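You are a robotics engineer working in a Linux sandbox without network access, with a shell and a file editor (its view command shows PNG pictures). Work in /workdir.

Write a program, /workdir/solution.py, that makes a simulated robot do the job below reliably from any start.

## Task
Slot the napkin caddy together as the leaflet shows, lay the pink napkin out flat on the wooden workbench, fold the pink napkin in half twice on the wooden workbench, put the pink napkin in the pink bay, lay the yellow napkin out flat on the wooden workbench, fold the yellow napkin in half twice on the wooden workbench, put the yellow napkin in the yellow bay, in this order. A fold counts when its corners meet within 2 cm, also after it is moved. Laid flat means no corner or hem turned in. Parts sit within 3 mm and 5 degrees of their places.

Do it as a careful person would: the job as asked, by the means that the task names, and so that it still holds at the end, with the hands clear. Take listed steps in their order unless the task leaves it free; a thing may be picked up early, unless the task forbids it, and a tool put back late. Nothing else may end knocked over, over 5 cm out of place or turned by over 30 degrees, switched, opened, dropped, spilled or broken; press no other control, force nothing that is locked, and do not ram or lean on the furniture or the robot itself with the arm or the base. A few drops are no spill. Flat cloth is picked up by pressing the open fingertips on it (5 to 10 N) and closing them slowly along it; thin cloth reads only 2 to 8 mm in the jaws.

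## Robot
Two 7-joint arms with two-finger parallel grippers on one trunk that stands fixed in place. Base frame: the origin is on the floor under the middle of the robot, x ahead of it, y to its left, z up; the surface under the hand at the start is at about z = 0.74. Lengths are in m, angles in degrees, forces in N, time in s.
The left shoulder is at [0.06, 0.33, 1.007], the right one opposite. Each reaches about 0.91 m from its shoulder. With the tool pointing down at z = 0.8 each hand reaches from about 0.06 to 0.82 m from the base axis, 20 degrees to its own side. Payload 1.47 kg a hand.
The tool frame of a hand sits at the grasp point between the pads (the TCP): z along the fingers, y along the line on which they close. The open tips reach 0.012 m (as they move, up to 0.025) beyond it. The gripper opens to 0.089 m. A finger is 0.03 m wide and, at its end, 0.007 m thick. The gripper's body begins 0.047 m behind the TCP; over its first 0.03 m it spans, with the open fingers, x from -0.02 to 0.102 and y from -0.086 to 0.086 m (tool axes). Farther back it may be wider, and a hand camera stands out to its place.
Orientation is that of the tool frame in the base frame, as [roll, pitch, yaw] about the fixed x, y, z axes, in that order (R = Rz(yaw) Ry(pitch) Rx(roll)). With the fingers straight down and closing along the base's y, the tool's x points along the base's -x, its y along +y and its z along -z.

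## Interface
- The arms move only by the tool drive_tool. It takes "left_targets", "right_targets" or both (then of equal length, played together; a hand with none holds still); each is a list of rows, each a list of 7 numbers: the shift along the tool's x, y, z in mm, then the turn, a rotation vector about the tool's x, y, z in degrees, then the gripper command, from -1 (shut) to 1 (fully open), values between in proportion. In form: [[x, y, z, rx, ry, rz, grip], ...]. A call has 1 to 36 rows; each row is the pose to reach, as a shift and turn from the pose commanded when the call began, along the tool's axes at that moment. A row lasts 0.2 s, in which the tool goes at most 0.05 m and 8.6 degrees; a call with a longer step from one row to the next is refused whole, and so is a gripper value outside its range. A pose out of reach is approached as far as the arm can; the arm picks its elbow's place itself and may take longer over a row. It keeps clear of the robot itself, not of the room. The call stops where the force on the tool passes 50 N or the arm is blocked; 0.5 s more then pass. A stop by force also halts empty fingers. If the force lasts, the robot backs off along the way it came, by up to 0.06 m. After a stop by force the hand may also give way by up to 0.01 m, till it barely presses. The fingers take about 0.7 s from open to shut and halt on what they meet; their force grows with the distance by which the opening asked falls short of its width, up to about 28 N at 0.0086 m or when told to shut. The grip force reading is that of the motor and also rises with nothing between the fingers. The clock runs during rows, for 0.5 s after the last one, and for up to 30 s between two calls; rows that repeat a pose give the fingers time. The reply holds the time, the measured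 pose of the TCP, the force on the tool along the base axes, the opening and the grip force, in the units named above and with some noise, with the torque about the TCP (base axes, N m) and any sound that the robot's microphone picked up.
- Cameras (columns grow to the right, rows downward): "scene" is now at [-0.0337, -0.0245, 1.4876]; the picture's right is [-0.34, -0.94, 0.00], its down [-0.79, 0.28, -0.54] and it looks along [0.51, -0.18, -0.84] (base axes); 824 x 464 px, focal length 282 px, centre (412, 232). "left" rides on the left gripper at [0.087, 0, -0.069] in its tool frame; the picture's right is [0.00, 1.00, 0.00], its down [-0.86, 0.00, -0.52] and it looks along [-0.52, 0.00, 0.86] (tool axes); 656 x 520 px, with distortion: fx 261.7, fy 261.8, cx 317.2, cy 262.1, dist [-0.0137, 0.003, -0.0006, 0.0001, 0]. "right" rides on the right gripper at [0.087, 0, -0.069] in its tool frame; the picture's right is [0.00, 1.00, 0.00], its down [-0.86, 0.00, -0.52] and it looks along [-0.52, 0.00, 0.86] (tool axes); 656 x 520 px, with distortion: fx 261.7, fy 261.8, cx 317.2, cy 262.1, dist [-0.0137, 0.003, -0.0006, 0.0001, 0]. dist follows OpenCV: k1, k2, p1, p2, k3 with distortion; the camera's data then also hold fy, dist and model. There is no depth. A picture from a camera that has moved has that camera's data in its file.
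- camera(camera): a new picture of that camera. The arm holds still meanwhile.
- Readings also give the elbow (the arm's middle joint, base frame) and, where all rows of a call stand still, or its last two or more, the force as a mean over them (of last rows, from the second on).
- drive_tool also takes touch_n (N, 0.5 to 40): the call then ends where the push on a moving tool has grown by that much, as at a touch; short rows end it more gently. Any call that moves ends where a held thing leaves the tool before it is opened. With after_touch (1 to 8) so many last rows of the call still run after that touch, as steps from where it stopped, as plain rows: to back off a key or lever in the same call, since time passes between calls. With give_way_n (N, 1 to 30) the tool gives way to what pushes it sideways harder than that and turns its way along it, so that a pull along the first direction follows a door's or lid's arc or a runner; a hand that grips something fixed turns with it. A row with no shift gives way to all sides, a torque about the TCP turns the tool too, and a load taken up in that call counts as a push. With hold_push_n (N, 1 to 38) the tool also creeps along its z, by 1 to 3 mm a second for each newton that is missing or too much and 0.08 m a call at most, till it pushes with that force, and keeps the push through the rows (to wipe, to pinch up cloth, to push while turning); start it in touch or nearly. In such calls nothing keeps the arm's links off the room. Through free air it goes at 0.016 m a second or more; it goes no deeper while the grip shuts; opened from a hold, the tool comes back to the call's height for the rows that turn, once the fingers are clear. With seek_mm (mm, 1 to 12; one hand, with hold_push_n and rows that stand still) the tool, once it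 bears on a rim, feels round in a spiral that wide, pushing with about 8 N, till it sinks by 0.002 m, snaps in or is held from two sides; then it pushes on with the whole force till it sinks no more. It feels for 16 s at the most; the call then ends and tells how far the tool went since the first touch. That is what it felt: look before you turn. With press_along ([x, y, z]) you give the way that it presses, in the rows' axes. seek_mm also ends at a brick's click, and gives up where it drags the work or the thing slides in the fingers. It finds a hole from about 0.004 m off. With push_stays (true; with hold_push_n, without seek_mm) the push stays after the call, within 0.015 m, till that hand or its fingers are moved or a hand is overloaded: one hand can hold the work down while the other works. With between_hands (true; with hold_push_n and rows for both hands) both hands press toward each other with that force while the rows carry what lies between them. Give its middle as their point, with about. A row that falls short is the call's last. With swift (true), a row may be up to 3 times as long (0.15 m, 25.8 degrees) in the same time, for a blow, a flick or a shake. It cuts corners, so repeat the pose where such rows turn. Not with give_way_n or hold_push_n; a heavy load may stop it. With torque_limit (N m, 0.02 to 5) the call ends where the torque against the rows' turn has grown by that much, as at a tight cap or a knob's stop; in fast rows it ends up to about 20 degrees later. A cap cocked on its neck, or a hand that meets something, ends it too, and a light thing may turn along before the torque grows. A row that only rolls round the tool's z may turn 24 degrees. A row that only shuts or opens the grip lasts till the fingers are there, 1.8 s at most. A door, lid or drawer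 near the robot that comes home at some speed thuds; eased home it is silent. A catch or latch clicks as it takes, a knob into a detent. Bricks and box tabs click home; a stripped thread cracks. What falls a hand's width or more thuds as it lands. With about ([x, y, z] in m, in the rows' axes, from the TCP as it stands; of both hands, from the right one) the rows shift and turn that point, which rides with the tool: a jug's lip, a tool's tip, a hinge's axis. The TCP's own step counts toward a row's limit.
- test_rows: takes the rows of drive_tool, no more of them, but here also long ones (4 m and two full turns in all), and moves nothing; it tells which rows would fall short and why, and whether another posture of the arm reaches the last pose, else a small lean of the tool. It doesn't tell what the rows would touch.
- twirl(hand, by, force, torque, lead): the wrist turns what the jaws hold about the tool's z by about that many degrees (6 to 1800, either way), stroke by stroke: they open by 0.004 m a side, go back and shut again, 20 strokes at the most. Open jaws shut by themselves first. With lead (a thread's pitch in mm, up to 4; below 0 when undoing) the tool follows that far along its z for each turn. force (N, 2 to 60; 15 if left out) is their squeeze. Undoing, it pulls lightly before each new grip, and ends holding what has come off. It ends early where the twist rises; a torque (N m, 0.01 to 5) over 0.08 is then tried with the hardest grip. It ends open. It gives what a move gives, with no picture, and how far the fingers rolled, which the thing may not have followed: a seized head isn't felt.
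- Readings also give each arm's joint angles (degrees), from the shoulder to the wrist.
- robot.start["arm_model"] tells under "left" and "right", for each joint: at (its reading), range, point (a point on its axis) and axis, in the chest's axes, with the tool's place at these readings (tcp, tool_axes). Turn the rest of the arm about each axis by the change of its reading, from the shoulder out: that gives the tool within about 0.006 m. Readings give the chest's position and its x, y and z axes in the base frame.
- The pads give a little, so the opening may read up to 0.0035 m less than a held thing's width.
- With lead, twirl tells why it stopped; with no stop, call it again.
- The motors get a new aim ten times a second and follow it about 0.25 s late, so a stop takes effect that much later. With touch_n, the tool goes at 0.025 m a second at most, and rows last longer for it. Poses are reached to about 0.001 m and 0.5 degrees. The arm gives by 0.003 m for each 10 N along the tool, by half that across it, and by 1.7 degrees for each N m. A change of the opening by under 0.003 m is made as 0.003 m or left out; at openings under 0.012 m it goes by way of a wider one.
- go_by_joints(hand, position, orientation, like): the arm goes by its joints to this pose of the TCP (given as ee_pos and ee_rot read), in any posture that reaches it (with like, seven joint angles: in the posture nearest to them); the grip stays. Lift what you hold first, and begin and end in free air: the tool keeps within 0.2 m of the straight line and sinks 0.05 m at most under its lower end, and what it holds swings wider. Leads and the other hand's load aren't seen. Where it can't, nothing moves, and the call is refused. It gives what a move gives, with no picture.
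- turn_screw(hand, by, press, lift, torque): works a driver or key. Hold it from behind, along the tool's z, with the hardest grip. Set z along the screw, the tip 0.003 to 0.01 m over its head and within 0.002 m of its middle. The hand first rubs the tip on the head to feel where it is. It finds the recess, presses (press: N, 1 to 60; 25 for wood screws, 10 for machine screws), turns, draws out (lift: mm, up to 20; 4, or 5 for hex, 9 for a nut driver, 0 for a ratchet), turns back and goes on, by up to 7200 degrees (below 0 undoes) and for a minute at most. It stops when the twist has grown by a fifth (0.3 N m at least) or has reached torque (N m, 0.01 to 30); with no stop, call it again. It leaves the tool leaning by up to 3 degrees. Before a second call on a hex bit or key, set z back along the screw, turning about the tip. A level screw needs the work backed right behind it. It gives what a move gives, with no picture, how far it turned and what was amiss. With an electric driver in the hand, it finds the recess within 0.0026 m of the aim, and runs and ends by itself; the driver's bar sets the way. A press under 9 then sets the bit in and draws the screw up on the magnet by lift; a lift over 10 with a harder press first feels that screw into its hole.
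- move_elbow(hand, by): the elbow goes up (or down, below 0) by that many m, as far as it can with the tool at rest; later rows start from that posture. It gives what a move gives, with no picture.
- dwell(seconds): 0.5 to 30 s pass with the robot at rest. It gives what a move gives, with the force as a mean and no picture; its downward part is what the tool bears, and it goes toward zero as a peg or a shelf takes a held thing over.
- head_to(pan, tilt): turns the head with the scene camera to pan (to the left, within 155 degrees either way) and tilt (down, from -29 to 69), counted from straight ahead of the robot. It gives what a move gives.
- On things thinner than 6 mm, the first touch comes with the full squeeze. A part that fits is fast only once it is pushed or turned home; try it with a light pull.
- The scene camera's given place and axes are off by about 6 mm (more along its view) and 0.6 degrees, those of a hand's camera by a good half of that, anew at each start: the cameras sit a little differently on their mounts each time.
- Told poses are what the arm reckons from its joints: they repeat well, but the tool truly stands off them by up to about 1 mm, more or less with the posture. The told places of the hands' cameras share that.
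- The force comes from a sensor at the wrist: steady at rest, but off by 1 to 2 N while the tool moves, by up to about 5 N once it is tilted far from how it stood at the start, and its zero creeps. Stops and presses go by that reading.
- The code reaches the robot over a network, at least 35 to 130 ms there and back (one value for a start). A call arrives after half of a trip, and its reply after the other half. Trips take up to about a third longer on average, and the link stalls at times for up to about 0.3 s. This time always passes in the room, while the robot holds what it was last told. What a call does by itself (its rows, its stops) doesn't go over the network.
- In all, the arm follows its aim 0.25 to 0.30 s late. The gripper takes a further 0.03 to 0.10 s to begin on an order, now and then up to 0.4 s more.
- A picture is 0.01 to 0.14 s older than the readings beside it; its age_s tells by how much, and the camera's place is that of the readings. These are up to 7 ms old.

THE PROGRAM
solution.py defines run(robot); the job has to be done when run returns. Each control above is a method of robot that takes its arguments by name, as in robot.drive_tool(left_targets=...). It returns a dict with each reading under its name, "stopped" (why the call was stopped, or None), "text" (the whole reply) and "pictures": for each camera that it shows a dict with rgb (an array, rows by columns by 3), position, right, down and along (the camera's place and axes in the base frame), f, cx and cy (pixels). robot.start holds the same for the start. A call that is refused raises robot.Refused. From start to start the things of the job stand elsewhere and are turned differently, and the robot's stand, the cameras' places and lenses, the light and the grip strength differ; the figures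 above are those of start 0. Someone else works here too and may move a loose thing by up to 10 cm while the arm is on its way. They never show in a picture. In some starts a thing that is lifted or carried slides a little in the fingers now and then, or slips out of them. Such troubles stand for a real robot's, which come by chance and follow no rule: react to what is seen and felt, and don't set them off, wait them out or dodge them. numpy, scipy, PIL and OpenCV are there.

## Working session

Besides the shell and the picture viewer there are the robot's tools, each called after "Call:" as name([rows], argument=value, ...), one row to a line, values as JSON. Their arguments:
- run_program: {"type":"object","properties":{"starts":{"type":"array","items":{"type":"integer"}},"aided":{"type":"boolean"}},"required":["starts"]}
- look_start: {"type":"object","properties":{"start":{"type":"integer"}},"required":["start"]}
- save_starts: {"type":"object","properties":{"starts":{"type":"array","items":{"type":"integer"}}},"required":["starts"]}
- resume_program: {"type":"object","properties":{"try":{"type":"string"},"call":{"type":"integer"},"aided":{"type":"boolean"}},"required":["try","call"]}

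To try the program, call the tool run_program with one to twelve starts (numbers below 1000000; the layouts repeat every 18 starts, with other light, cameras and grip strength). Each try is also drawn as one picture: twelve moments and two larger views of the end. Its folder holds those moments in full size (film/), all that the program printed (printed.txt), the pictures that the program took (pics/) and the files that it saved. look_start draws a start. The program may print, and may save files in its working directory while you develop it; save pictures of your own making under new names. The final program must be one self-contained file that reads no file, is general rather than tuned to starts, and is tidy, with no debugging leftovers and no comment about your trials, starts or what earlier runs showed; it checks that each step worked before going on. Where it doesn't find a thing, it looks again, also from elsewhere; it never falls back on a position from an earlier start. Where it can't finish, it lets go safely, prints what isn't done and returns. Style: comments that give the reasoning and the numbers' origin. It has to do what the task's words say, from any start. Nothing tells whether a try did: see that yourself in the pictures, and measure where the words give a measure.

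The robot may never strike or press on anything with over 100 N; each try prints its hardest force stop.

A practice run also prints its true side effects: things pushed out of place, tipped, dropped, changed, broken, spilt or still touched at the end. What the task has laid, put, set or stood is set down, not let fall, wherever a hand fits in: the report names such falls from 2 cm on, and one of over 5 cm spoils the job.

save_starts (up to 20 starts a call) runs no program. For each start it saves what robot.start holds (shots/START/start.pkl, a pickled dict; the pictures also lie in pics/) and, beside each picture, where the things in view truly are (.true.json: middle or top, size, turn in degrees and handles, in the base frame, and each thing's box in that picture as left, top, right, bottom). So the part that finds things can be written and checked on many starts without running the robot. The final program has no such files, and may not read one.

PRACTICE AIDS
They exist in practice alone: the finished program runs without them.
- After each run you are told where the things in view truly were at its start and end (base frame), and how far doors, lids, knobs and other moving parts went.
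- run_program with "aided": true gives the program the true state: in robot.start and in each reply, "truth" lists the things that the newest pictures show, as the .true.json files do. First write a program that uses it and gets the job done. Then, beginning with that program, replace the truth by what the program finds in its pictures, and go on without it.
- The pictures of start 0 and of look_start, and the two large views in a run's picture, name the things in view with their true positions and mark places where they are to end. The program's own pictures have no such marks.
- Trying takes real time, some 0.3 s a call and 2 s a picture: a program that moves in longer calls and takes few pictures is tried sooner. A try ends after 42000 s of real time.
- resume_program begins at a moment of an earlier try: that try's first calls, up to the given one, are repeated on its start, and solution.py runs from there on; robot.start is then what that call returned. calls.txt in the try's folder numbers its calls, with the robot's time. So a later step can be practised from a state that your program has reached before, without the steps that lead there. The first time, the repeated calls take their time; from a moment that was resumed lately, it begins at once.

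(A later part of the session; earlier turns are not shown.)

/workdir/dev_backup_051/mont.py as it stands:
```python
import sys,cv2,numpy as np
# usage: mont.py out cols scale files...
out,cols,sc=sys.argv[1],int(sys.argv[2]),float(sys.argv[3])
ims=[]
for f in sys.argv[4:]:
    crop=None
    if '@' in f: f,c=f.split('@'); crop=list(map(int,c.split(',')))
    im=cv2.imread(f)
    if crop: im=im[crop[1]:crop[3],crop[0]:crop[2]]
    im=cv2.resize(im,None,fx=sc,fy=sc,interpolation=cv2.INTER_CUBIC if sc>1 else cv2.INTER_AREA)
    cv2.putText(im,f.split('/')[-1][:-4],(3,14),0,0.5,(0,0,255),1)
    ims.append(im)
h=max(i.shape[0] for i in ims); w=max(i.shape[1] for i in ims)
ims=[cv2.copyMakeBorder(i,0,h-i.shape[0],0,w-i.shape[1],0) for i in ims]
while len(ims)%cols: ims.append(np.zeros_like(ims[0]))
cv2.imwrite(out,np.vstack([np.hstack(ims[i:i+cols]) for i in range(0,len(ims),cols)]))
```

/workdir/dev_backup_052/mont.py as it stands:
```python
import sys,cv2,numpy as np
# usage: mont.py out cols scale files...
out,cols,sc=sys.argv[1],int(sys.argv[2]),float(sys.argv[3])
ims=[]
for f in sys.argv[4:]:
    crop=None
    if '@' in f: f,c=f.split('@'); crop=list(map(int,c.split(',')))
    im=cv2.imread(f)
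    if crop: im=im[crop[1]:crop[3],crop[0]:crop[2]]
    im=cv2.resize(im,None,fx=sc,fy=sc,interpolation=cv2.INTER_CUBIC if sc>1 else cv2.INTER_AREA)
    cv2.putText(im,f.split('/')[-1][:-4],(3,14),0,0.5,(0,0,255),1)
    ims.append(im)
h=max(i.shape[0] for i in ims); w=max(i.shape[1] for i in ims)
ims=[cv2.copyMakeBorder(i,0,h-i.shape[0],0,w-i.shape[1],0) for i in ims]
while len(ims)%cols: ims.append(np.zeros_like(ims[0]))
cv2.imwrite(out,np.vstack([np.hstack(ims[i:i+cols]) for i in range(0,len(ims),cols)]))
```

```bash
cd /workdir; python3 dev/sum.py runs/056_start13[2-9] runs/056_start14* | sed -E 's/IRON IRON IRON IRON/I4/g; s/ c[0-9]+ / /g; s/ \*\*([A-Z0-9]+) \[[^]]*\]/ *\1/g; s/ R\([^)]*\)//g; s/ [pw][0-9,]+//g' | cut -c1-2500
```

```text
== runs/056_start132 CAL0.5 SPACE 0.247 0.544 0.070 0.411  | v37 0.26  | v39 0.35 -0.1 ONE  | v40 0.34 0.8 STRA-25  | v41 0.61 1.4 FLIP+16  | v42 0.85 2.5 FLIP+8  | v43 0.98 NOTE squared -0.004  | v44 0.98 I4 I4  | v45 0.98 *FLAT l14,14,18  | v46 0.51 *FOLD1  | v47 0.49 over21 f25  | v48 0.27 NOTE shade 15 True *FOLD2  | v49 0.27 over18 f32 NOTE crimp 30 o32,32 BAY *INBAY SPACE 0.247 0.544 0.070 0.411  | v63 0.26 1.9 ONE  | v64 0.49 2.3 STRA-23  | v65 0.82 2.4 FLIP+3  | v66 0.95 I4 I4  | v67 0.96 *FLAT l14,14,8  | v68 0.49 *FOLD1  | v69 0.49 over22 f22  | v70 0.27 NOTE shade 10 True *FOLD2  | v71 0.27 over19 f32 NOTE crimp 5 o32,32 BAY *INBAY
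== runs/056_start133 CAL0.4 SPACE 0.249 0.570 0.123 0.462  | v37 0.28  | v39 0.26 -0.1 ONE  | v40 0.33 1.5 FLIP-10  | v41 0.38 0.8 ONE  | v42 0.43 0.9 STRA+2  | v43 0.5 1.9 FLIP+46  | v44 0.95 I4 I4  | v45 0.97 I4 I4  | v46 0.95  | v47 0.95 2.4 FLIP+0  | v48 0.95 I4 I4  | v49 0.96 *FLAT l15,15,65  | v50 0.51 *FOLD1  | v51 0.49 over23 f25  | v52 0.27 NOTE shade 27 True *FOLD2  | v53 0.26 over20 f35 NOTE crimp 5 o32,32 BAY *INBAY SPACE 0.249 0.570 0.122 0.461  | v67 0.28 0.0 ONE  | v68 0.44 1.6 STRA-20  | v69 0.78 2.4 FLIP+6  | v70 0.96 I4 I4  | v71 0.97 IRON IRON  | v72 0.97  | v73 0.97 2.4 FLIP+0  | v74 0.97 I4 I4  | v75 0.98 *FLAT l15,15,27  | v76 0.51 *FOLD1  | v77 0.49 over22 f25  | v78 0.27 NOTE shade 8 True *FOLD2  | v79 0.25 over21 f32 NOTE crimp 30 o32,32 BAY *INBAY
== runs/056_start134 CAL0.3 SPACE 0.199 0.480 0.132 0.459  | v43 0.26 DRAG  | v44 0.26  | v46 0.35 0.0 ONE  | v47 0.58 1.5 FLIP+24  | v48 0.42 2.0 ONE  | v49 0.39 1.0 STRA-16  | v50 0.45 0.8 ONE  | v51 0.33 0.5 STRA+23  | v52 0.67 2.3 FLIP+10  | v53 0.95 NOTE squared -0.034  | v54 0.93 IRON IRON !!c422 the arm would meet the robot's body; short by 0.004 m and 0.0 degrees) I4 IRON IRON  | v55 0.95 I4 I4 IRON !!c505 the arm would meet the robot's body; short by 0.025 m and 0.0 degrees) I4 IRON  | v56 0.96  | v57 0.96 NOTE squared 0.02  | v58 0.95 2.4 FLIP+1 !!c542 the arm would meet the robot's body; short by 0.007 m and 0.0 degrees) !!c543 the arm would meet the robot's body; short by 0.007 m and 0.0 degrees)  | v59 0.98 NOTE squared -0.031  | v60 0.95 IRON IRON !!c585 the arm would meet the robot's body; short by 0.002 m and 0.0 degrees) IRON IRON IRON !!c599 the arm would meet the robot's body; short by 0.015 m and 0.0 degrees) !!c600 the arm would meet the robot's body; short by 0.033 m and 0.0 degrees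) !!c601 the arm would meet the robot's body; short by 0.033 m and 0.0 degrees) IRON IRON IRON  | v61 0.97 NOTE squared -0.008  | v62 0.96 I4 !!c648 the arm would meet the robot's body; short by 0.005 m and 0.0 degrees) IRON IRON  | v63 0.97 *FLAT l16,16,41  | v64 0.52 *FOLD1  | v65 0.49 over21 f24  | v66 0.26 NOTE shade 23 True *FOLD2  | v67 0.26 over18 f36 NOTE crimp 5 o32,32 BAY *INBAY SPACE 0.199 0.480 0.132 0.459  | v81 0.26 1.6 ONE  | v82 0.23 0.0 ONE  | v83 0.57 2.3 FLIP+23  | v84 0.96 NOTE squared -0.024  | v85 0.97 IRON IRON !!c814 the arm would meet the robot's body; short by 0.005 m and 0.0 degrees) I4 IRON IRON  | v86 0.98 *FLAT l16,16,1  | v87 0.52 *FOLD1  | v88 0.49 over20 f24  | v89 0.26 NOTE shade 5 True *FOLD2  | v90 0.26 over18 f32 NOTE crimp 30 o28,32 BAY *INBAY
== runs/056_start135 CAL0.4 SPACE 0.197 0.522 0.130 0.459  | v37 0.34 DRAG  | v38 0.32  | v40 0.25 0.0 ONE  | v41 0.5 1.4 STRA-7  | v42 0.48 2.3 FLIP+40  | v43 0.28 0.0 ONE  | v44 0.29 1.5 FLIP-8  | v45 0.29 1.1 ONE  | v46 0.35 1.0 STRA-11  | v47 0.62 2.1 FLIP+33  | v48 0.33 1.0 ONE  | v49 0.39 0.6 STRA+79  | v50 0.46 1.7 FLIP+44  | v51 0.61 2.4 FLIP+31  | v52 0.95 IRON IRON !!c453 the arm would meet the robot's body; short by 0.003 m and 0.0 degrees) IRON IRON IRON !!c468 the arm would meet the robot's body; short by 0.004 m and 0.0 degrees) IRON IRON IRON  | v53 0.94 *FLAT l15,0,67 l15,15,67  | v54 0.5 *FOLD1  | v55 0.49 over21 f22  | v56 0.26 NOTE shade 64 True SPOILT the second fold of the pink napkin is uneven  | v57 0.26 0.0 ONE  | v58 0.45 1.7 FLIP-7  | v59 0.94 NOTE squared -0.006  | v60 0.94 IRON IRON !!c576 the arm would meet the robot's body; short by 0.005 m and 0.0 degrees) I4 IRON IRON  | v61 0.96  | v62 0.96 2.5 FLIP-3  | v63 0.98 IRON IRON !!c640 the arm would meet the robot's body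; short by 0.002 m and 0.0 degrees) I4 IRON IRON  | v64 0.97  | v65 0.97 NOTE squared 0.01  | v66 0.98 2.5 FLIP-0  | v67 0.98 IRON IRON !!c712 the arm would meet the robot's body; short by 0.001 m and 0.0 degrees) IRON IRON IRON !!c727 4 at its end (1 is at the shoulder); short by 0.003 m and 0.0 degrees) IRON IRON IRON  | v68 0.97  | v69 0.97 2.5 FLIP-1  | v70 0.97 NOTE squared -0.011  | v71 0.96 IRON IRON !!c783 the arm would meet the robot's body; short by 0.003 m and 0.0 degrees) I4 IRON IRON  | v72 0.96  | v73 0.96 2.5 FLIP+1  | v74 0.95 IRON IRON !!c848 the arm would meet the robot's body; short by 0.002 m and 0.0 degrees) I4 IRON IRON  | v75 0.96 *FLAT l15,15,64  | v76 0.51 *FOLD1  | v77 0.5 over21 f22  | v78 0.27 NOTE shade 58 True SPOILT the second fold of the pink napkin is uneven  | v79 0.27 0.0 ONE  | v80 0.38 1.6 FLIP-26  | v81 0.96 IRON IRON !!c960 the arm would meet the robot's body; short by 0.005 m and 0.0 degrees) IRON IRON IRON !!c975 the arm would meet the robot's body; short by 0.003 m and 0.0 degrees) IRON IRON IRON  | v82 0.97  | v83 0.97  | v84 0.97 NOTE squared 0.018  | v85 0.96 2.5 FLIP-1  | v86 0.98 IRON IRON !!c1033 the arm would meet the robot's body; short by 0.001 m and 0.0 degrees) IRON IRON IRON !!c1048 the arm would meet the robot's body; short by 0.003 m and 0.0 degrees) IRON IRON IRON  | v87 0.97  | v88 0.97 NOTE squared 0.007  | v89 0.97 2.5 FLIP-1  | v90 0.95 IRON IRON !!c1104 the arm would meet the robot's body; short by 0.00
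== runs/056_start136 CAL0.6 SPACE 0.199 0.500 0.122 0.463  | v37 0.25  | v39 0.35 1.1 ONE  | v40 0.34 1.5 STRA-11  | v41 0.55 1.9 STRA-1  | v42 0.55 2.0 FLIP-6  | v43 0.75 2.3 FLIP+3  | v44 0.98 I4 I4  | v45 0.97 *FLAT l16,0,55 l16,16,55  | v46 0.5 *FOLD1  | v47 0.49 over21 f19  | v48 0.27 NOTE shade 8 True *FOLD2  | v49 0.25 over21 f36 NOTE crimp 30 o32,32 BAY *INBAY SPACE 0.199 0.500 0.122 0.463  | v63 0.25 1.1 ONE  | v64 0.34 1.9 FLIP-1  | v65 0.58 2.5 FLIP-7  | v66 0.95 IRON IRON !!c504 the arm would meet the robot's body; short by 0.001 m and 0.0 degrees) I4 IRON IRON  | v67 0.98 *FLAT l16,16,72  | v68 0.47 SPOILT the first fold of the yellow napkin is uneven  | v69 0.47 1.9 FLIP+4  | v70 0.53 1.8 FLIP+50  | v71 0.47 1.5 ONE  | v72 0.49 1.8 FLIP+21  | v73 0.86 1.8 STRA-6  | v74 0.91 2.2 FLIP+0  | v75 0.96 NOTE squared -0.007  | v76 0.94 I4 I4  | v77 0.95 I4 I4 I4  | v78 0.96  | v79 0.96 2.4 FLIP-1  | v80 0.98 I4 I4  | v81 0.97  | v82 0.97 NOTE squared 0.0  | v83 0.96 2.5 FLIP+3  | v84 0.97 IRON IRON !!c892 the arm would meet the robot's body; short by 0.001 m and 0.0 degrees) I4 IRON IRON  | v85 0.97  | v86 0.97 2.5 FLIP+1  | v87 0.84 2.2 FLIP+4  | v88 0.93 I4 I4  | v89 0.97 *FLAT l16,16,25  | v90 0.51 *FOLD1  | v91 0.49 over21 f24  | v92 0.27 NOTE shade 6 True *FOLD2  | v93 0.27 over20 f32 NOTE crimp 5 o32,32 BAY *INBAY
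== runs/056_start137 CALinf CALinf CALinf FAILED the hand cameras could not be calibrated
== runs/056_start138 CAL0.4 SPACE 0.199 0.510 -0.056 0.261  | v37 0.22  | v39 0.31 1.0 ONE  | v40 0.51 1.2 STRA+4  | v41 0.45  | v42 0.22  | v43 0.45 DRAG  | v44 0.22  | v45 0.49 1.1 FLIP+6  | v46 0.84  | v47 0.22  | v48 0.84 DRAG  | v49 0.22  | v50 0.93 DRAG !!c324 4 at its end (1 is at the shoulder); short by 0.012 m and 0.0 degrees)  | v51 0.22  | v52 0.93 DRAG !!c340 4 at its end (1 is at the shoulder); short by 0.017 m and 0.0 degrees)  | v53 0.22  | v54 0.93 DRAG !!c357 4 at its end (1 is at the shoulder); short by 0.019 m and 0.0 degrees)  | v55 0.22  | v56 0.93 DRAG !!c373 4 at its end (1 is at the shoulder); short by 0.019 m and 0.0 degrees)  | v57 0.22  | v58 0.93 DRAG !!c389  4 at its end (1 is at the shoulder); short by 0.02 m and 0.0 degrees)  | v59 0.93 2.4 FLIP-3  | v60 0.99 NOTE squared -0.012  | v61 0.98 I4 I4  | v62 0.98 *FLAT l0,17,34 l20,17,34  | v63 0.53 SPOILT the first fold of the pink napkin is uneven  | v64 0.53 2.2 STRA+0  | v65 0.51 1.6 FLIP-5  | v66 0.83 2.4 FLIP-2  | v67 0.9 I4 I4  | v68 0.98 *FLAT l17,17,36  | v69 0.51 *FOLD1  | v70 0.49 over21 f20  | v71 0.27 NOTE shade 13 True *FOLD2  | v72 0.26 over20 f32 NOTE crimp 30 o29,32 BAY *INBAY SPACE 0.199 0.510 -0.056 0.261  | v86 0.22 0.9 ONE  | v87 0.46 1.0 STRA+41  | v88 0.8 2.2 FLIP-67  | v89 0.94 I4 I4  | v90 0.96 *FLAT l17,17,79  | v91 0.5 *FOLD1  | v92 0.51 over23 f23  | v93 0.27 NOTE shade 37 True SPOILT the second fold of the yellow napkin is uneven  | v94 0.27 0.0 ONE  | v95 0.43 1.3 STRA+27  | v96 0.81 2.3 FLIP-1  | v97 0.94 I4 I4  | v98 0.98 I4  | v99 0.97  | v100 0.97 NOTE squared 0.012  | v101 0.97 2.4 FLIP+0  | v102 0.98 I4 I4  | v103 0.98  | v104 0.98 NOTE squared -0.005  | v105 0.97 2.5 FLIP+5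  | v106 0.94 I4 I4  | v107 0.97  | v108 0.97 2.5 FLIP-1  | v109 0.99 I4 I4  | v110 0.98  | v111 0.98 NOTE squared 0.014  | v112 0.97 2.5 FLIP+1  | v113 0.94 I4 I4  | v114 0.95 *FLAT l17,17,93  | v115 0.52 *FOLD1  | v116 0.51 over20 f20  | v117 0.27 NOTE shade 36 True SPOILT the second fold of the yellow napkin is uneven  | v118 0.27 0.0 ONE  | v119 0.31 0.9 STRA-15 FAILED dev time limit
== runs/056_start139 CAL0.6 SPACE 0.247 0.544 0.170 0.509  | v37 0.23  | v39 0.27 0.0 ONE  | v40 0.5 1.1 STRA-14  | v41 0.43 2.1 FLIP+40  | v42 0.85 2.5 FLIP+6  | v43 0.94 I4 I4  | v44 0.97 *FLAT l16,16,27  | v45 0.5 *FOLD1  | v46 0.49 over22 f20  | v47 0.26 NOTE shade 16 True *FOLD2  | v48 0.26 over18 f32 NOTE crimp 5 o32,32 BAY *INBAY SPACE 0.247 0.554 0.260 0.509  | v62 0.23 0.0 ONE  | v63 0.36 0.8 STRA-6  | v64 0.4 1.3 ONE  | v65 0.65 1.1 STRA+16  | v66 0.77 0.8 ONE  | v67 0.71 -0.0 ONE  | v68 0.64 0.0 ONE  | v69 0.66 0.9 STRA-37  | v70 0.95 2.1 FLIP+0  | v71 0.93 I4 I4  | v72 0.96  | v73 0.96 2.5 FLIP+2  | v74 0.96 I4 I4  | v75 0.97 I4 I4  | v76 0.98  | v77 0.98 2.5 FLIP-0  | v78 0.95 I4 I4  | v79 0.96 *FLAT l16,16,82  | v80 0.5 *FOLD1  | v81 0.49 over21 f20  | v82 0.27 NOTE shade 19 True *FOLD2  | v83 0.26 over19 f32 NOTE crimp 30 o32,32 BAY *INBAY
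== runs/056_start140 CAL0.5 SPACE 0.298 0.606 0.121 0.462  | v37 0.25  | v39 0.36 0.0 ONE  | v40 0.55 1.5 FLIP+39  | v41 0.95 NOTE squared -0.014  | v42 0.94 I4 I4  | v43 0.96 I4 IRON IRON  | v44 0.97  | v45 0.97 2.5 FLIP+3  | v46 0.95 I4 I4  | v47 0.97 *FLAT l16,16,51  | v48 0.51 *FOLD1  | v49 0.49 over22 f24  | v50 0.27 NOTE shade 13 True *FOLD2  | v51 0.27 over18 f32 NOTE crimp 30 o27,32 BAY *INBAY SPACE 0.299 0.606 0.121 0.461  | v65 0.25 0.0 ONE !!c506  row 8 (row 8: the arm is stretched; short by 0.029 m and 0.0 degrees)  | v66 0.43 1.8 STRA-4  | v67 0.87 2.4 FLIP-21  | v68 0.98 I4 I4  | v69 0.99 *FLAT l16,16,21  | v70 0.51 *FOLD1  | v71 0.49 over22 f24  | v72 0.27 NOTE shade 9 True *FOLD2  | v73 0.25 over20 f32 NOTE crimp 5 o27,32 BAY *INBAY
== runs/056_start141 CAL0.7 SPACE 0.246 0.548 0.199 0.407  | v37 0.21  | v39 0.19 0.4 ONE  | v40 0.43 1.3 FLIP-20  | v41 0.8 1.7 STRA+2  | v42 0.82 1.4 STRA+0  | v43 0.8 1.1 STRA+4  | v44 0.79 1.3 STRA+5  | v45 0.8 1.5 STRA+3  | v46 0.8 1.5 STRA+0  | v47 0.81 1.6 STRA+1  | v48 0.81 1.6 STRA-2  | v49 0.8 1.8 STRA+0  | v50 0.81 1.7 STRA-1  | v51 0.81 1.7 STRA-1  | v52 0.8 1.3 STRA+1  | v53 0.81 1.6 STRA-1  | v54 0.81 1.5 STRA+0  | v55 0.82 1.7 STRA+0  | v56 0.81 1.6 STRA+0  | v57 0.81 1.6 STRA+0  | v58 0.81 1.5 STRA-0 FAILED the pink napkin could not be laid flat
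== runs/056_start142 CAL0.6 SPACE 0.197 0.492 0.118 0.459  | v43 0.3  | v45 0.28 0.0 ONE  | v46 0.44 1.1 STRA-5  | v47 0.45 1.6 FLIP-41  | v48 0.48  | v49 0.3  | v50 0.48 DRAG  | v51 0.3  | v52 0.5 0.6 DRAG  | v53 0.52 1.9 STRA+17  | v54 0.53 1.8 STRA+3  | v55 0.44 1.7 STRA-1  | v56 0.42 0.8 ONE  | v57 0.31 0.5 STRA+3  | v58 0.39 1.4 ONE  | v59 0.31 0.1 ONE  | v60 0.34 0.5 FLIP-7  | v61 0.53 2.1 FLIP-51  | v62 0.9  | v63 0.3  | v64 0.9 DRAG  | v65 0.3  | v66 0.89 I4 I4  | v67 0.93 I4 I4 I4 I4  | v68 0.93  | v69 0.93 NOTE squared 0.013  | v70 0.93 2.5 FLIP-2  | v71 0.98 IRON IRON !!c707 the arm would meet the robot's body; short by 0.005 m and 0.0 degrees) I4 IRON IRON  | v72 0.98 *FLAT l16,0,36 l16,19,36 !!c745 the arm would meet the robot's body; short by 0.007 m and 0.0 degrees)  | v73 0.51 *FOLD1  | v74 0.5 over21 f100  | v75 0.5 over25 f92  | v76 0.49 over26 f24  | v77 0.27 NOTE shade 53 True SPOILT the second fold of the pink napkin is uneven  | v78 0.27 0.0 ONE  | v79 0.39 2.1 FLIP-24  | v80 0.6 2.3 FLIP-61  | v81 0.43 0.2 ONE  | v82 0.38 0.9 STRA-4  | v83 0.4 0.5 ONE  | v84 0.28 1.1 STRA-51  | v85 0.62 2.3 FLIP+2  | v86 0.95 NOTE squared -0.011  | v87 0.9 I4 IRON !!c989 4 at its end (1 is at the shoulder); short by 0.003 m and 0.0 degrees) IRON IRON IRON  | v88 0.93 I4 I4 IRON IRON  | v89 0.93  | v90 0.93 2.6 FLIP+1  | v91 0.98 IRON IRON !!c1094 the arm would meet the robot's body; short by 0.001 m and 0.0 degrees) I4 IRON IRON  | v92 0.98  | v93 0.98 NOTE squared 0.009  | v94 0.94 2.5 FLIP-0  | v95 0.97 NOTE squared -0.007  | v96 0.95 IRON IRON !!c1172 the arm would meet the robot's body; short by 0.001 m and 0.0 degrees) IRON IRON IRON !!c1187 the arm would meet the robot's body; short by 0.004 m and 0.0 degrees) IRON IRON IRON  | v97 0.98 *FLAT l19,16,3126  | v98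 0.52 SPOILT the first fold of the pink napkin is uneven  | v99 0.52 2.3 STRA+1  | v100 0.5 1.5 FLIP-10  | v101 0.41  | v102 0.3 FAILED dev time limit
== runs/056_start143 CAL0.4 SPACE 0.197 0.512 0.119 0.460  | v37 0.3  | v39 0.29 1.8 ONE  | v40 0.5 1.5 STRA-4  | v41 0.42 1.9 FLIP+31  | v42 0.38 1.9 ONE  | v43 0.46 0.5 STRA-16  | v44 0.74 2.5 FLIP+57  | v45 0.93 IRON IRON !!c338 the arm would meet the robot's body; short by 0.002 m and 0.0 degrees) I4 IRON IRON  | v46 0.95 *FLAT l16,20,21  | v47 0.51 SPOILT the first fold of the pink napkin is uneven  | v48 0.51 2.0 FLIP-4 !!c389 the arm would meet the robot's body; short by 0.012 m and 0.0 degrees) !!c390 the arm would meet the robot's body; short by 0.028 m and 0.0 degrees)  | v49 0.5 2.3 FLIP-53  | v50 0.44 0.3 ONE  | v51 0.41 1.7 STRA-23  | v52 0.44 2.1 FLIP-39  | v53 0.33 1.9 ONE  | v54 0.35 1.2 FLIP+7  | v55 0.5 1.5 FLIP+40  | v56 0.97 I4 I4  | v57 0.97 *FLAT l16,16,19  | v58 0.51 *FOLD1  | v59 0.49 over22 f20  | v60 0.27 NOTE shade 9 True *FOLD2  | v61 0.26 over17 f36 NOTE crimp 30 o32,32 BAY *INBAY SPACE 0.197 0.512 0.119 0.459  | v75 0.3 0.8 ONE  | v76 0.65 0.8 STRA+5  | v77 0.62 2.3 FLIP-48  | v78 0.96 2.5 STRA+5  | v79 0.95 2.2 STRA-2  | v80 0.96 2.1 STRA-2  | v81 0.95 2.1 STRA-2  | v82 0.95 2.0 STRA-3  | v83 0.96 2.3 STRA-2  | v84 0.95 2.2 STRA-2  | v85 0.95 2.3 STRA-2  | v86 0.94 2.1 STRA-3  | v87 0.9 2.3 STRA+0  | v88 0.89 2.4 STRA-0  | v89 0.89 2.0 STRA+0  | v90 0.87 2.0 STRA+2  | v91 0.87 2.0 STRA+1  | v92 0.86 1.7 STRA+2  | v93 0.87 2.0 STRA+89  | v94 0.83 2.0 STRA-1 FAILED the yellow napkin could not be laid flat
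```

```bash
cd /workdir; python3 dev/sh2.py 330 pink 056_141:40-43 056_141:57-58 && cp dev/v.png dev/v1.png; python3 dev/sh2.py 330 yellow 056_143:77-80 056_143:93-94; cp dev/v.png dev/v2.png; grep -n "CAL\|FAILED" runs/056_start137/log.txt | cut -c1-400; cat dev/p4_shapes.py
```

```text
44:[  104   63.8 c43] CAL [ 0.42   -0.2808  0.748 ] -177.24533296654448 None inf
84:[  190  122.7 c82] CAL [ 0.4198 -0.281   0.748 ] -177.2662918227019 None inf
124:[  277  182.7 c121] CAL [ 0.4195 -0.281   0.748 ] -177.26197937381636 None inf
125:[  277  182.7 c121] FAILED the hand cameras could not be calibrated


# Sizes of the caddy's parts and trays, measured on close pictures. Each thing's frame lies in the
# middle of its underside, with x along its length; the base's x points from the pink bay to the yellow.
BASE_Z = BENCH + 0.008      # top of the base, on which the parts end up
TRAY_Z = BENCH + 0.006      # floors of the trays
BAY_X = 0.0835              # bay middles, dowels and holes lie this far from the middle
SIDE_Y = 0.087              # a side's middle plane, from the base's axis
DOWEL_HEIGHT = 0.022        # where a dowel's tip has its full width
END_X = 0.167               # the end grooves
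BOARD_PITCH = 0.06          # spacing of the boards in their tray

# Weights of red, green and blue that make a thing brighter than what lies round it.
CONTRAST = {"pink": (1, -1, 0), "yellow": (0.5, 0.5, -1), "white": (0, 0.5, 0.5), "grey": (-1, 0, 1),
            "teal": (-1, 1, 0), "wood on grey": (1, 0, -1), "wood on pink": (-1, 2, -1)}


def box(x, y, half_x, half_y):
    return np.array([x, y]) + np.array([[-1, -1], [1, -1], [1, 1], [-1, 1]]) * [half_x, half_y]


def edge(corners, height, contrast, spacing=0.004, closed=True):
    """Rows of (point, tangent, contrast weights) along a line that has the thing on its left."""
    ends = np.roll(corners, -1, 0) if closed else corners[1:]
    rows = []
    for a, b in zip(corners, ends):
        count = max(1, int(np.linalg.norm(b - a) / spacing))
        for t in (np.arange(count) + 1) / (count + 1):
            x, y = a + t * (b - a)
            rows.append([x, y, height(x) if callable(height) else height, *unit(b - a), 0, *CONTRAST[contrast]])
    return np.array(rows)


class Shape:
    """How a thing looks from above: coloured patches to search for, and edges to measure by."""

    def __init__(self, name, z, edges, patches=(), top=0.0, height=0.0, thickness=0.0):
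        self.name, self.z, self.edges = name, z, np.vstack(edges)
        self.patches, self.top = patches, top
        self.height, self.thickness = height, thickness


def side_shape():
    """A side with its grooves toward +y: 362 x 12 x 32 mm, grooves 9 x 7 mm, holes of 6.8 mm."""
    inner = [[x + dx, y] for x in (END_X, 0, -END_X) for dx, y in ((0.0045, 0.006), (0.0045, -0.001), (-0.0045, -0.001), (-0.0045, 0.006))]
    outline = np.array([[-0.181, -0.006], [0.181, -0.006], [0.181, 0.006], *inner, [-0.181, 0.006]])
    holes = [[x, 0] + 0.00345 * direction(np.arange(360, 0, -22.5)).T for x in (-BAY_X, BAY_X)]
    grooves = [edge(np.array(inner[k:k + 4]), 0.032, "white", 0.0015, closed=False) for k in (0, 4, 8)]
    patches = [(("white",), box(0, 0, 0.18, 0.005), 1.0), (("white",), box(0, 0.022, 0.17, 0.005), -0.3),
               (("white",), box(0, -0.022, 0.17, 0.005), -0.3),
               (("white",), box(0.195, 0, 0.01, 0.005), -0.2), (("white",), box(-0.195, 0, 0.01, 0.005), -0.2),
               (("pink", "yellow"), box(0, 0, 0.17, 0.02), -2.0)]
    return Shape("side", TRAY_Z, [edge(outline, 0.032, "white"), *grooves, *(edge(h, 0.032, "white") for h in holes)],
                 patches, top=0.032, height=0.032, thickness=0.012)


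def board_shape(name, height, contrast, in_tray=False):
    """A board of 175 x 8 mm whose top is an elliptic arch that drops by 24 mm to the ends.
    In the tray its ends are lost against the rim, so the floor's edges stand in for them."""
    def arch(x):
        return height - 0.024 * (1 - np.sqrt(max(1 - (x / 0.0875) ** 2, 0)))

    def both(start, stop, *style):
        return [edge(np.array([start, stop]) * s, *style, closed=False) for s in (1, -1)]
    faces = both([-0.082, -0.004], [0.082, -0.004], arch, contrast, 0.003)
    if in_tray:
        ends = both([0.094, -0.022], [0.094, 0.022], 0, "grey", 0.003)
    else:
        ends = both([0.0875, -0.003], [0.0875, 0.003], height - 0.024, contrast, 0.0006)
    patches = [(("teal",), box(0, 0, 0.08, 0.02), 1.0)]         # only the divider is ever searched for by itself
    return Shape(name, TRAY_Z, faces + ends, patches, 0.05, height, 0.008)


BASE = Shape("caddy", BASE_Z,
             [edge(box(-BAY_X, 0, 0.078, 0.081), 0, "pink"), edge(box(BAY_X, 0, 0.078, 0.081), 0, "yellow")],
             [(("pink",), box(-BAY_X, 0, 0.076, 0.079), 0.5), (("yellow",), box(BAY_X, 0, 0.076, 0.079), 0.5),
              (("pink", "yellow"), box(0, 0.095, 0.17, 0.01), -0.2), (("pink", "yellow"), box(0, -0.095, 0.17, 0.01), -0.2)])
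SIDE = side_shape()
DIVIDER = board_shape("divider", 0.1, "teal", in_tray=True)
END_BOARD = board_shape("end board", 0.06, "wood on grey", in_tray=True)
# The tray's x runs from the first end board to the divider; the boards stand across it.
BOARD_TRAY = Shape("board tray", TRAY_Z,
                   [edge(box(0, 0, 0.084, 0.094), 0, "grey")],
                   [(("grey", "teal"), box(0, 0, 0.082, 0.094), 0.8), (("teal",), box(0.072, 0, 0.012, 0.085), 0.4),
                    (("grey",), box(-0.095, 0, 0.01, 0.1), -0.3), (("grey", "teal"), box(-0.02, 0.107, 0.07, 0.01), -0.3),
                    (("grey", "teal"), box(-0.02, -0.107, 0.07, 0.01), -0.3)])


def search(view, shape, centre, half, cell=0.004):
    """Slides and turns a shape's patches over a top view. Returns the best level frame and its score."""
    top = TopView(view, centre, half, shape.z + shape.top, cell)
    masks = colour_masks(top.rgb, top.wood)
    layers = [(np.any([masks[c] for c in colours], 0) & top.seen).astype(np.float32) for colours, _, _ in shape.patches]
    size = int(0.22 / cell)

    def best_at(yaw):
        score = 0
        for layer, (_, corners, weight) in zip(layers, shape.patches):
            kernel = np.zeros((2 * size + 1, 2 * size + 1), np.uint8)
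            cells = corners @ turn_z(yaw)[:2, :2].T / cell + size
            cv2.fillPoly(kernel, [np.round(cells[:, ::-1] * 16).astype(np.int32)], 1, shift=4)
            score = score + weight * cv2.filter2D(layer, -1, kernel.astype(np.float32) / kernel.sum(), borderType=cv2.BORDER_CONSTANT)
        where = np.unravel_index(score.argmax(), score.shape)
        return score[where], yaw, top.place(where)

    rough = max(map(best_at, np.arange(-180, 180, 6.0)), key=lambda found: found[0])
    score, yaw, xy = max(map(best_at, rough[1] + np.arange(-4, 4.5, 1.0)), key=lambda found: found[0])
    return Frame.level(xy, shape.z, yaw), score


def edge_hits(view, shape, frame, reach):
    """Looks across each of a shape's edge points, within reach (m), for the sharpest fall in contrast.
    Returns the points that have one, the pixels where it is, and the edge's normals there."""
    points = frame.out(shape.edges[:, :3])
    pixels = view.project(points)
    along = view.project(points + 0.001 * shape.edges[:, 3:6] @ frame.axes.T) - pixels
    normals = along[:, ::-1] * [-1, 1] / (np.linalg.norm(along, axis=1, keepdims=True) + 1e-9)
    span = np.clip(reach * view.lens[0, 0] / np.linalg.norm(points - view.frame.origin, axis=1), 1.5, 29)
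    steps = np.arange(-30, 30.1, 0.2)
    probe = (pixels[:, None] + steps[:, None] * normals[:, None]).astype(np.float32)
    profile = np.einsum("nsc,nc->ns", cv2.remap(view.smooth, probe[..., 0], probe[..., 1], cv2.INTER_CUBIC), shape.edges[:, 6:])
    steps, fall = steps[5:-5], profile[:, :-10] - profile[:, 10:]
    fall[np.abs(steps) > span[:, None]] = 0
    offset = steps[fall.argmax(1)]
    inside = (pixels > 3).all(1) & (pixels < [view.rgb.shape[1] - 4, min(view.rgb.shape[0] - 4, 460)]).all(1)
    good = inside & (fall.max(1) > 7) & (np.abs(offset) < span - 0.3)     # 7 grey levels: well above the grain
    return shape.edges[good, :3], (pixels + offset[:, None] * normals)[good], normals[good]


def misses(view, frame, hits):
    points, pixels, normals = hits
    return ((view.project(frame.out(points)) - pixels) * normals).sum(1)


def fit(view, shape, frame, doubt=(20, 20, 0, 0, 0, 10), reaches=(0.008, 0.003, 0.0012)):
    """Settles a shape on its edges. doubt tells how far (mm, degrees) each of the frame's six freedoms
    may be off. Returns the frame and the edge points that lie within 0.8 px of the picture's."""
    doubt, change = np.array(doubt, float), np.zeros(6)
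    for reach in reaches:
        hits = edge_hits(view, shape, frame.nudged(change * doubt), reach)

        def residual(change):
            return np.concatenate([misses(view, frame.nudged(change * doubt), hits), 0.5 * change])
        change = least_squares(residual, change, loss="cauchy", f_scale=max(0.4, 250 * reach), max_nfev=40).x
    frame = frame.nudged(change * doubt)
    return frame, hits[0][np.abs(misses(view, frame, hits)) < 0.8]


def calibrate(pictures, base):
    """Finds how each hand's camera really sits on its mount, from several pictures of the base.
    The mounts are off by about 4 mm and 0.4 degrees, each told pose by 0.4 mm and 0.05 degrees.
    Returns the base, the mounts, and the most that any picture had to be shifted (mm)."""
    views, hits = [], []
    for view in pictures:
        own, _ = fit(view, BASE, base, (20, 20, 5, 1, 1, 10), (0.02, 0.008, 0.003))
        found = edge_hits(view, BASE, own, 0.0015)
        good = np.abs(misses(view, own, found)) < 0.8
        if good.sum() > 100:            # a third of the base's edge points
            views.append(view)
            hits.append([part[good] for part in found])
    if min(sum(view.camera == h for view in views) for h in HANDS) < 4:
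        return base, None, np.inf
    doubt = np.array([20, 20, 0.3, 0.03, 0.03, 10] + [4, 4, 5, 0.4, 0.4, 0.4] * 2 + [0.4, 0.4, 0.4, 0.05, 0.05, 0.05] * len(views))

    def residual(change):
        values = (change * doubt).reshape(-1, 6)
        frame = base.nudged(values[0])
        for view, own in zip(views, values[3:]):
            view.frame = view.told.nudged(values[1 + HANDS.index(view.camera)]).nudged(own)
        # Edges are found to 0.2 px, but neighbouring points err alike: each counts as 0.5 px.
        return np.concatenate([misses(view, frame, h) / 0.5 for view, h in zip(views, hits)] + [change])

    values = (least_squares(residual, np.zeros(len(doubt)), max_nfev=15).x * doubt).reshape(-1, 6)
    return base.nudged(values[0]), dict(zip(HANDS, values[1:3])), np.abs(values[3:, :3]).max()
```

View /workdir/dev/v1.png

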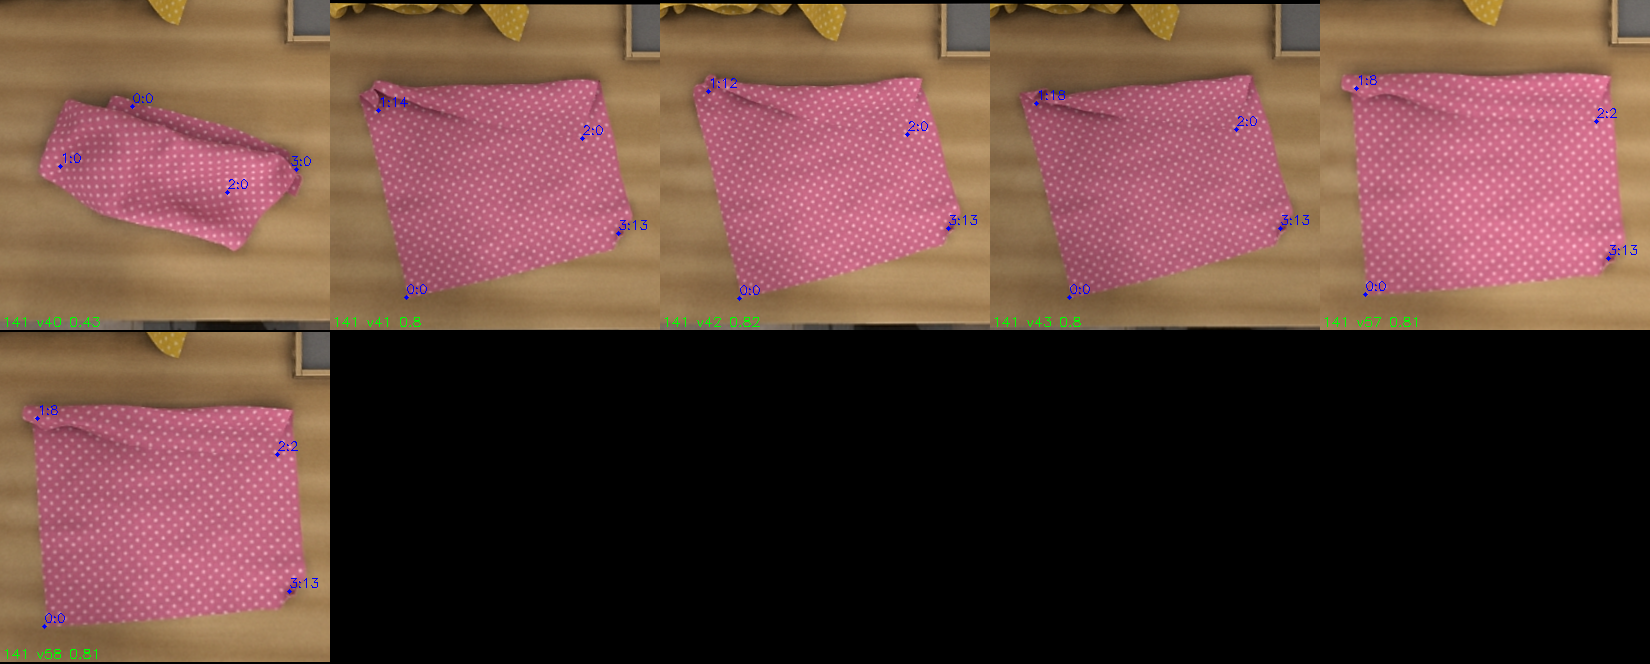

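View /workdir/dev/v2.png

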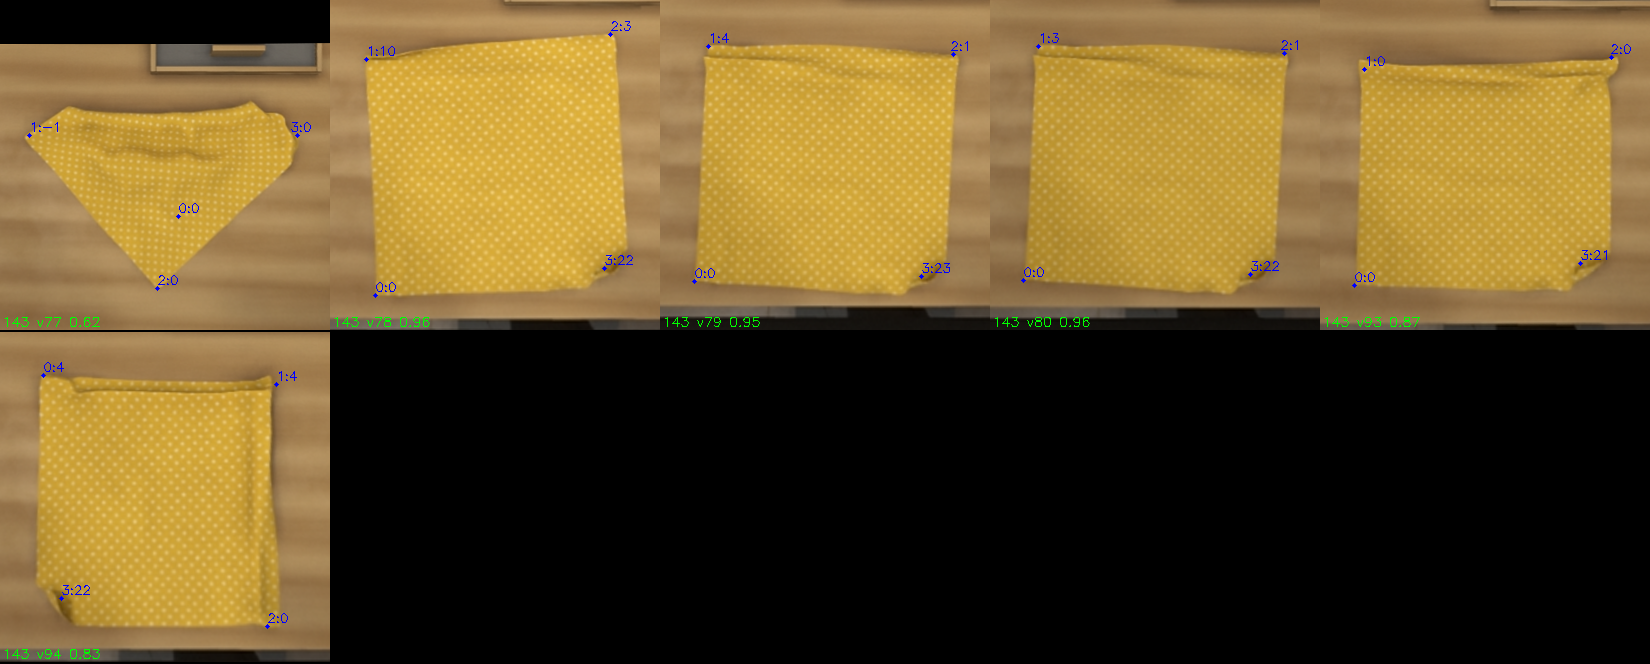

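```bash
cd /workdir; sed -n 1,60p dev/p5_assembly.py; grep -n "pic" runs/056_start137/log.txt | head -20 | cut -c1-60; python3 dev/mont.py dev/v.png 4 0.62 $(ls runs/056_start137/v0{01,02,03,04,05,06,07,08,09,10,11,12}.png)
```

```text
BENCH_MIDDLE, BENCH_HALF = (0.55, -0.2), np.array([0.4, 0.8])      # all that the arms can work on
LOOKOUTS = [("right", (0.5, -0.3)), ("left", (0.5, 0.1)), ("right", (0.45, -0.65))]
OVER_PARTS = 0.89           # fingertips reach 0.025 lower, and the tallest part stands up to 0.848


def nearer_hand(xy):
    return min(HANDS, key=lambda h: np.linalg.norm(SHOULDER[h] - xy[:2]))


def places_to_try(worker, shape, last=None):
    """Where a thing may be: where it last was, else as the head sees it, else as the hands see it from high up."""
    if last is not None:
        yield last
    worker.park(*HANDS)
    yield search(worker.view("scene"), shape, BENCH_MIDDLE, BENCH_HALF, 0.005)[0]
    for hand, xy in LOOKOUTS:
        found, score = search(worker.look(hand, xy, 0.42, wound(hand, xy, 180)), shape, xy, np.array([0.35, 0.5]))
        if score > 0.5:
            yield found


def from_above(worker, frame, height, hand=None):
    """A picture of a thing with its length across the picture, where the lens sees farthest."""
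    hand = hand or nearer_hand(frame.xy)
    return worker.look(hand, frame.xy, height, wound(hand, frame.xy, frame.yaw + 90, 180))


def base_in(view, guess):
    """The base as this picture shows it, or None. It is searched for anew if it isn't at the guess."""
    for attempt in range(2):
        frame, points = fit(view, BASE, guess)
        # Of 316 edge points, a hand with a part in it still leaves over 130 in view, on both bays.
        if len(points) > 110 and min((points[:, 0] > 0).sum(), (points[:, 0] < 0).sum()) > 25:
            return frame
        if attempt == 0:
            guess, _ = search(view, BASE, guess.xy, 0.32)
    return None


def find_caddy(worker, hand=None):
    for guess in places_to_try(worker, BASE, worker.caddy):
        view = from_above(worker, guess, 0.3, hand)
        found = base_in(view, guess)
        if found is not None:
            worker.caddy = found
            return view
    raise Failed("the caddy's base was not found")


def calibrate_cameras(worker):
    """Each hand looks at the base from several sides and heights, also off its middle, or a turn of the
    camera could not be told from a turn of the base. If it is moved meanwhile, the pictures disagree."""
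    plan = {"left": ((-0.12, 0.1, 90, 0.32), (0.12, 0.12, 90, 0.32), (0, 0, 90, 0.18), (0, 0.05, 15, 0.3), (0, 0.15, 185, 0.28)),
            "right": ((0.12, 0, -90, 0.3), (-0.12, 0, -90, 0.3), (0, 0, -90, 0.18), (0, -0.12, -180, 0.28), (0, 0, -270, 0.28))}
    for _ in range(3):
        find_caddy(worker)
        views = [worker.look(hand, worker.caddy.xy + [x, y], height, yaw) for hand in HANDS for x, y, yaw, height in plan[hand]]
        base, mounts, strain = calibrate(views, worker.caddy)
4:[   12    7.2 c4]    pic v001 scene
7:[   20   11.3 c7]    pic v002 right
12:[   31   18.2 c12]    pic v003 left
15:[   39   22.8 c15]    pic v004 left
18:[   45   26.0 c18]    pic v005 left
22:[   53   30.9 c22]    pic v006 left
25:[   62   36.9 c25]    pic v007 left
30:[   76   47.1 c30]    pic v008 right
33:[   81   50.3 c33]    pic v009 right
36:[   87   53.5 c36]    pic v010 right
40:[   94   58.8 c40]    pic v011 right
43:[  102   63.8 c43]    pic v012 right
47:[  114   71.3 c46]    pic v013 right
52:[  125   78.3 c51]    pic v014 left
55:[  132   82.9 c54]    pic v015 left
58:[  136   86.2 c57]    pic v016 left
62:[  144   91.2 c61]    pic v017 left
65:[  152   97.1 c64]    pic v018 left
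70:[  164  105.9 c69]    pic v019 right
73:[  169  109.2 c72]    pic v020 right
```

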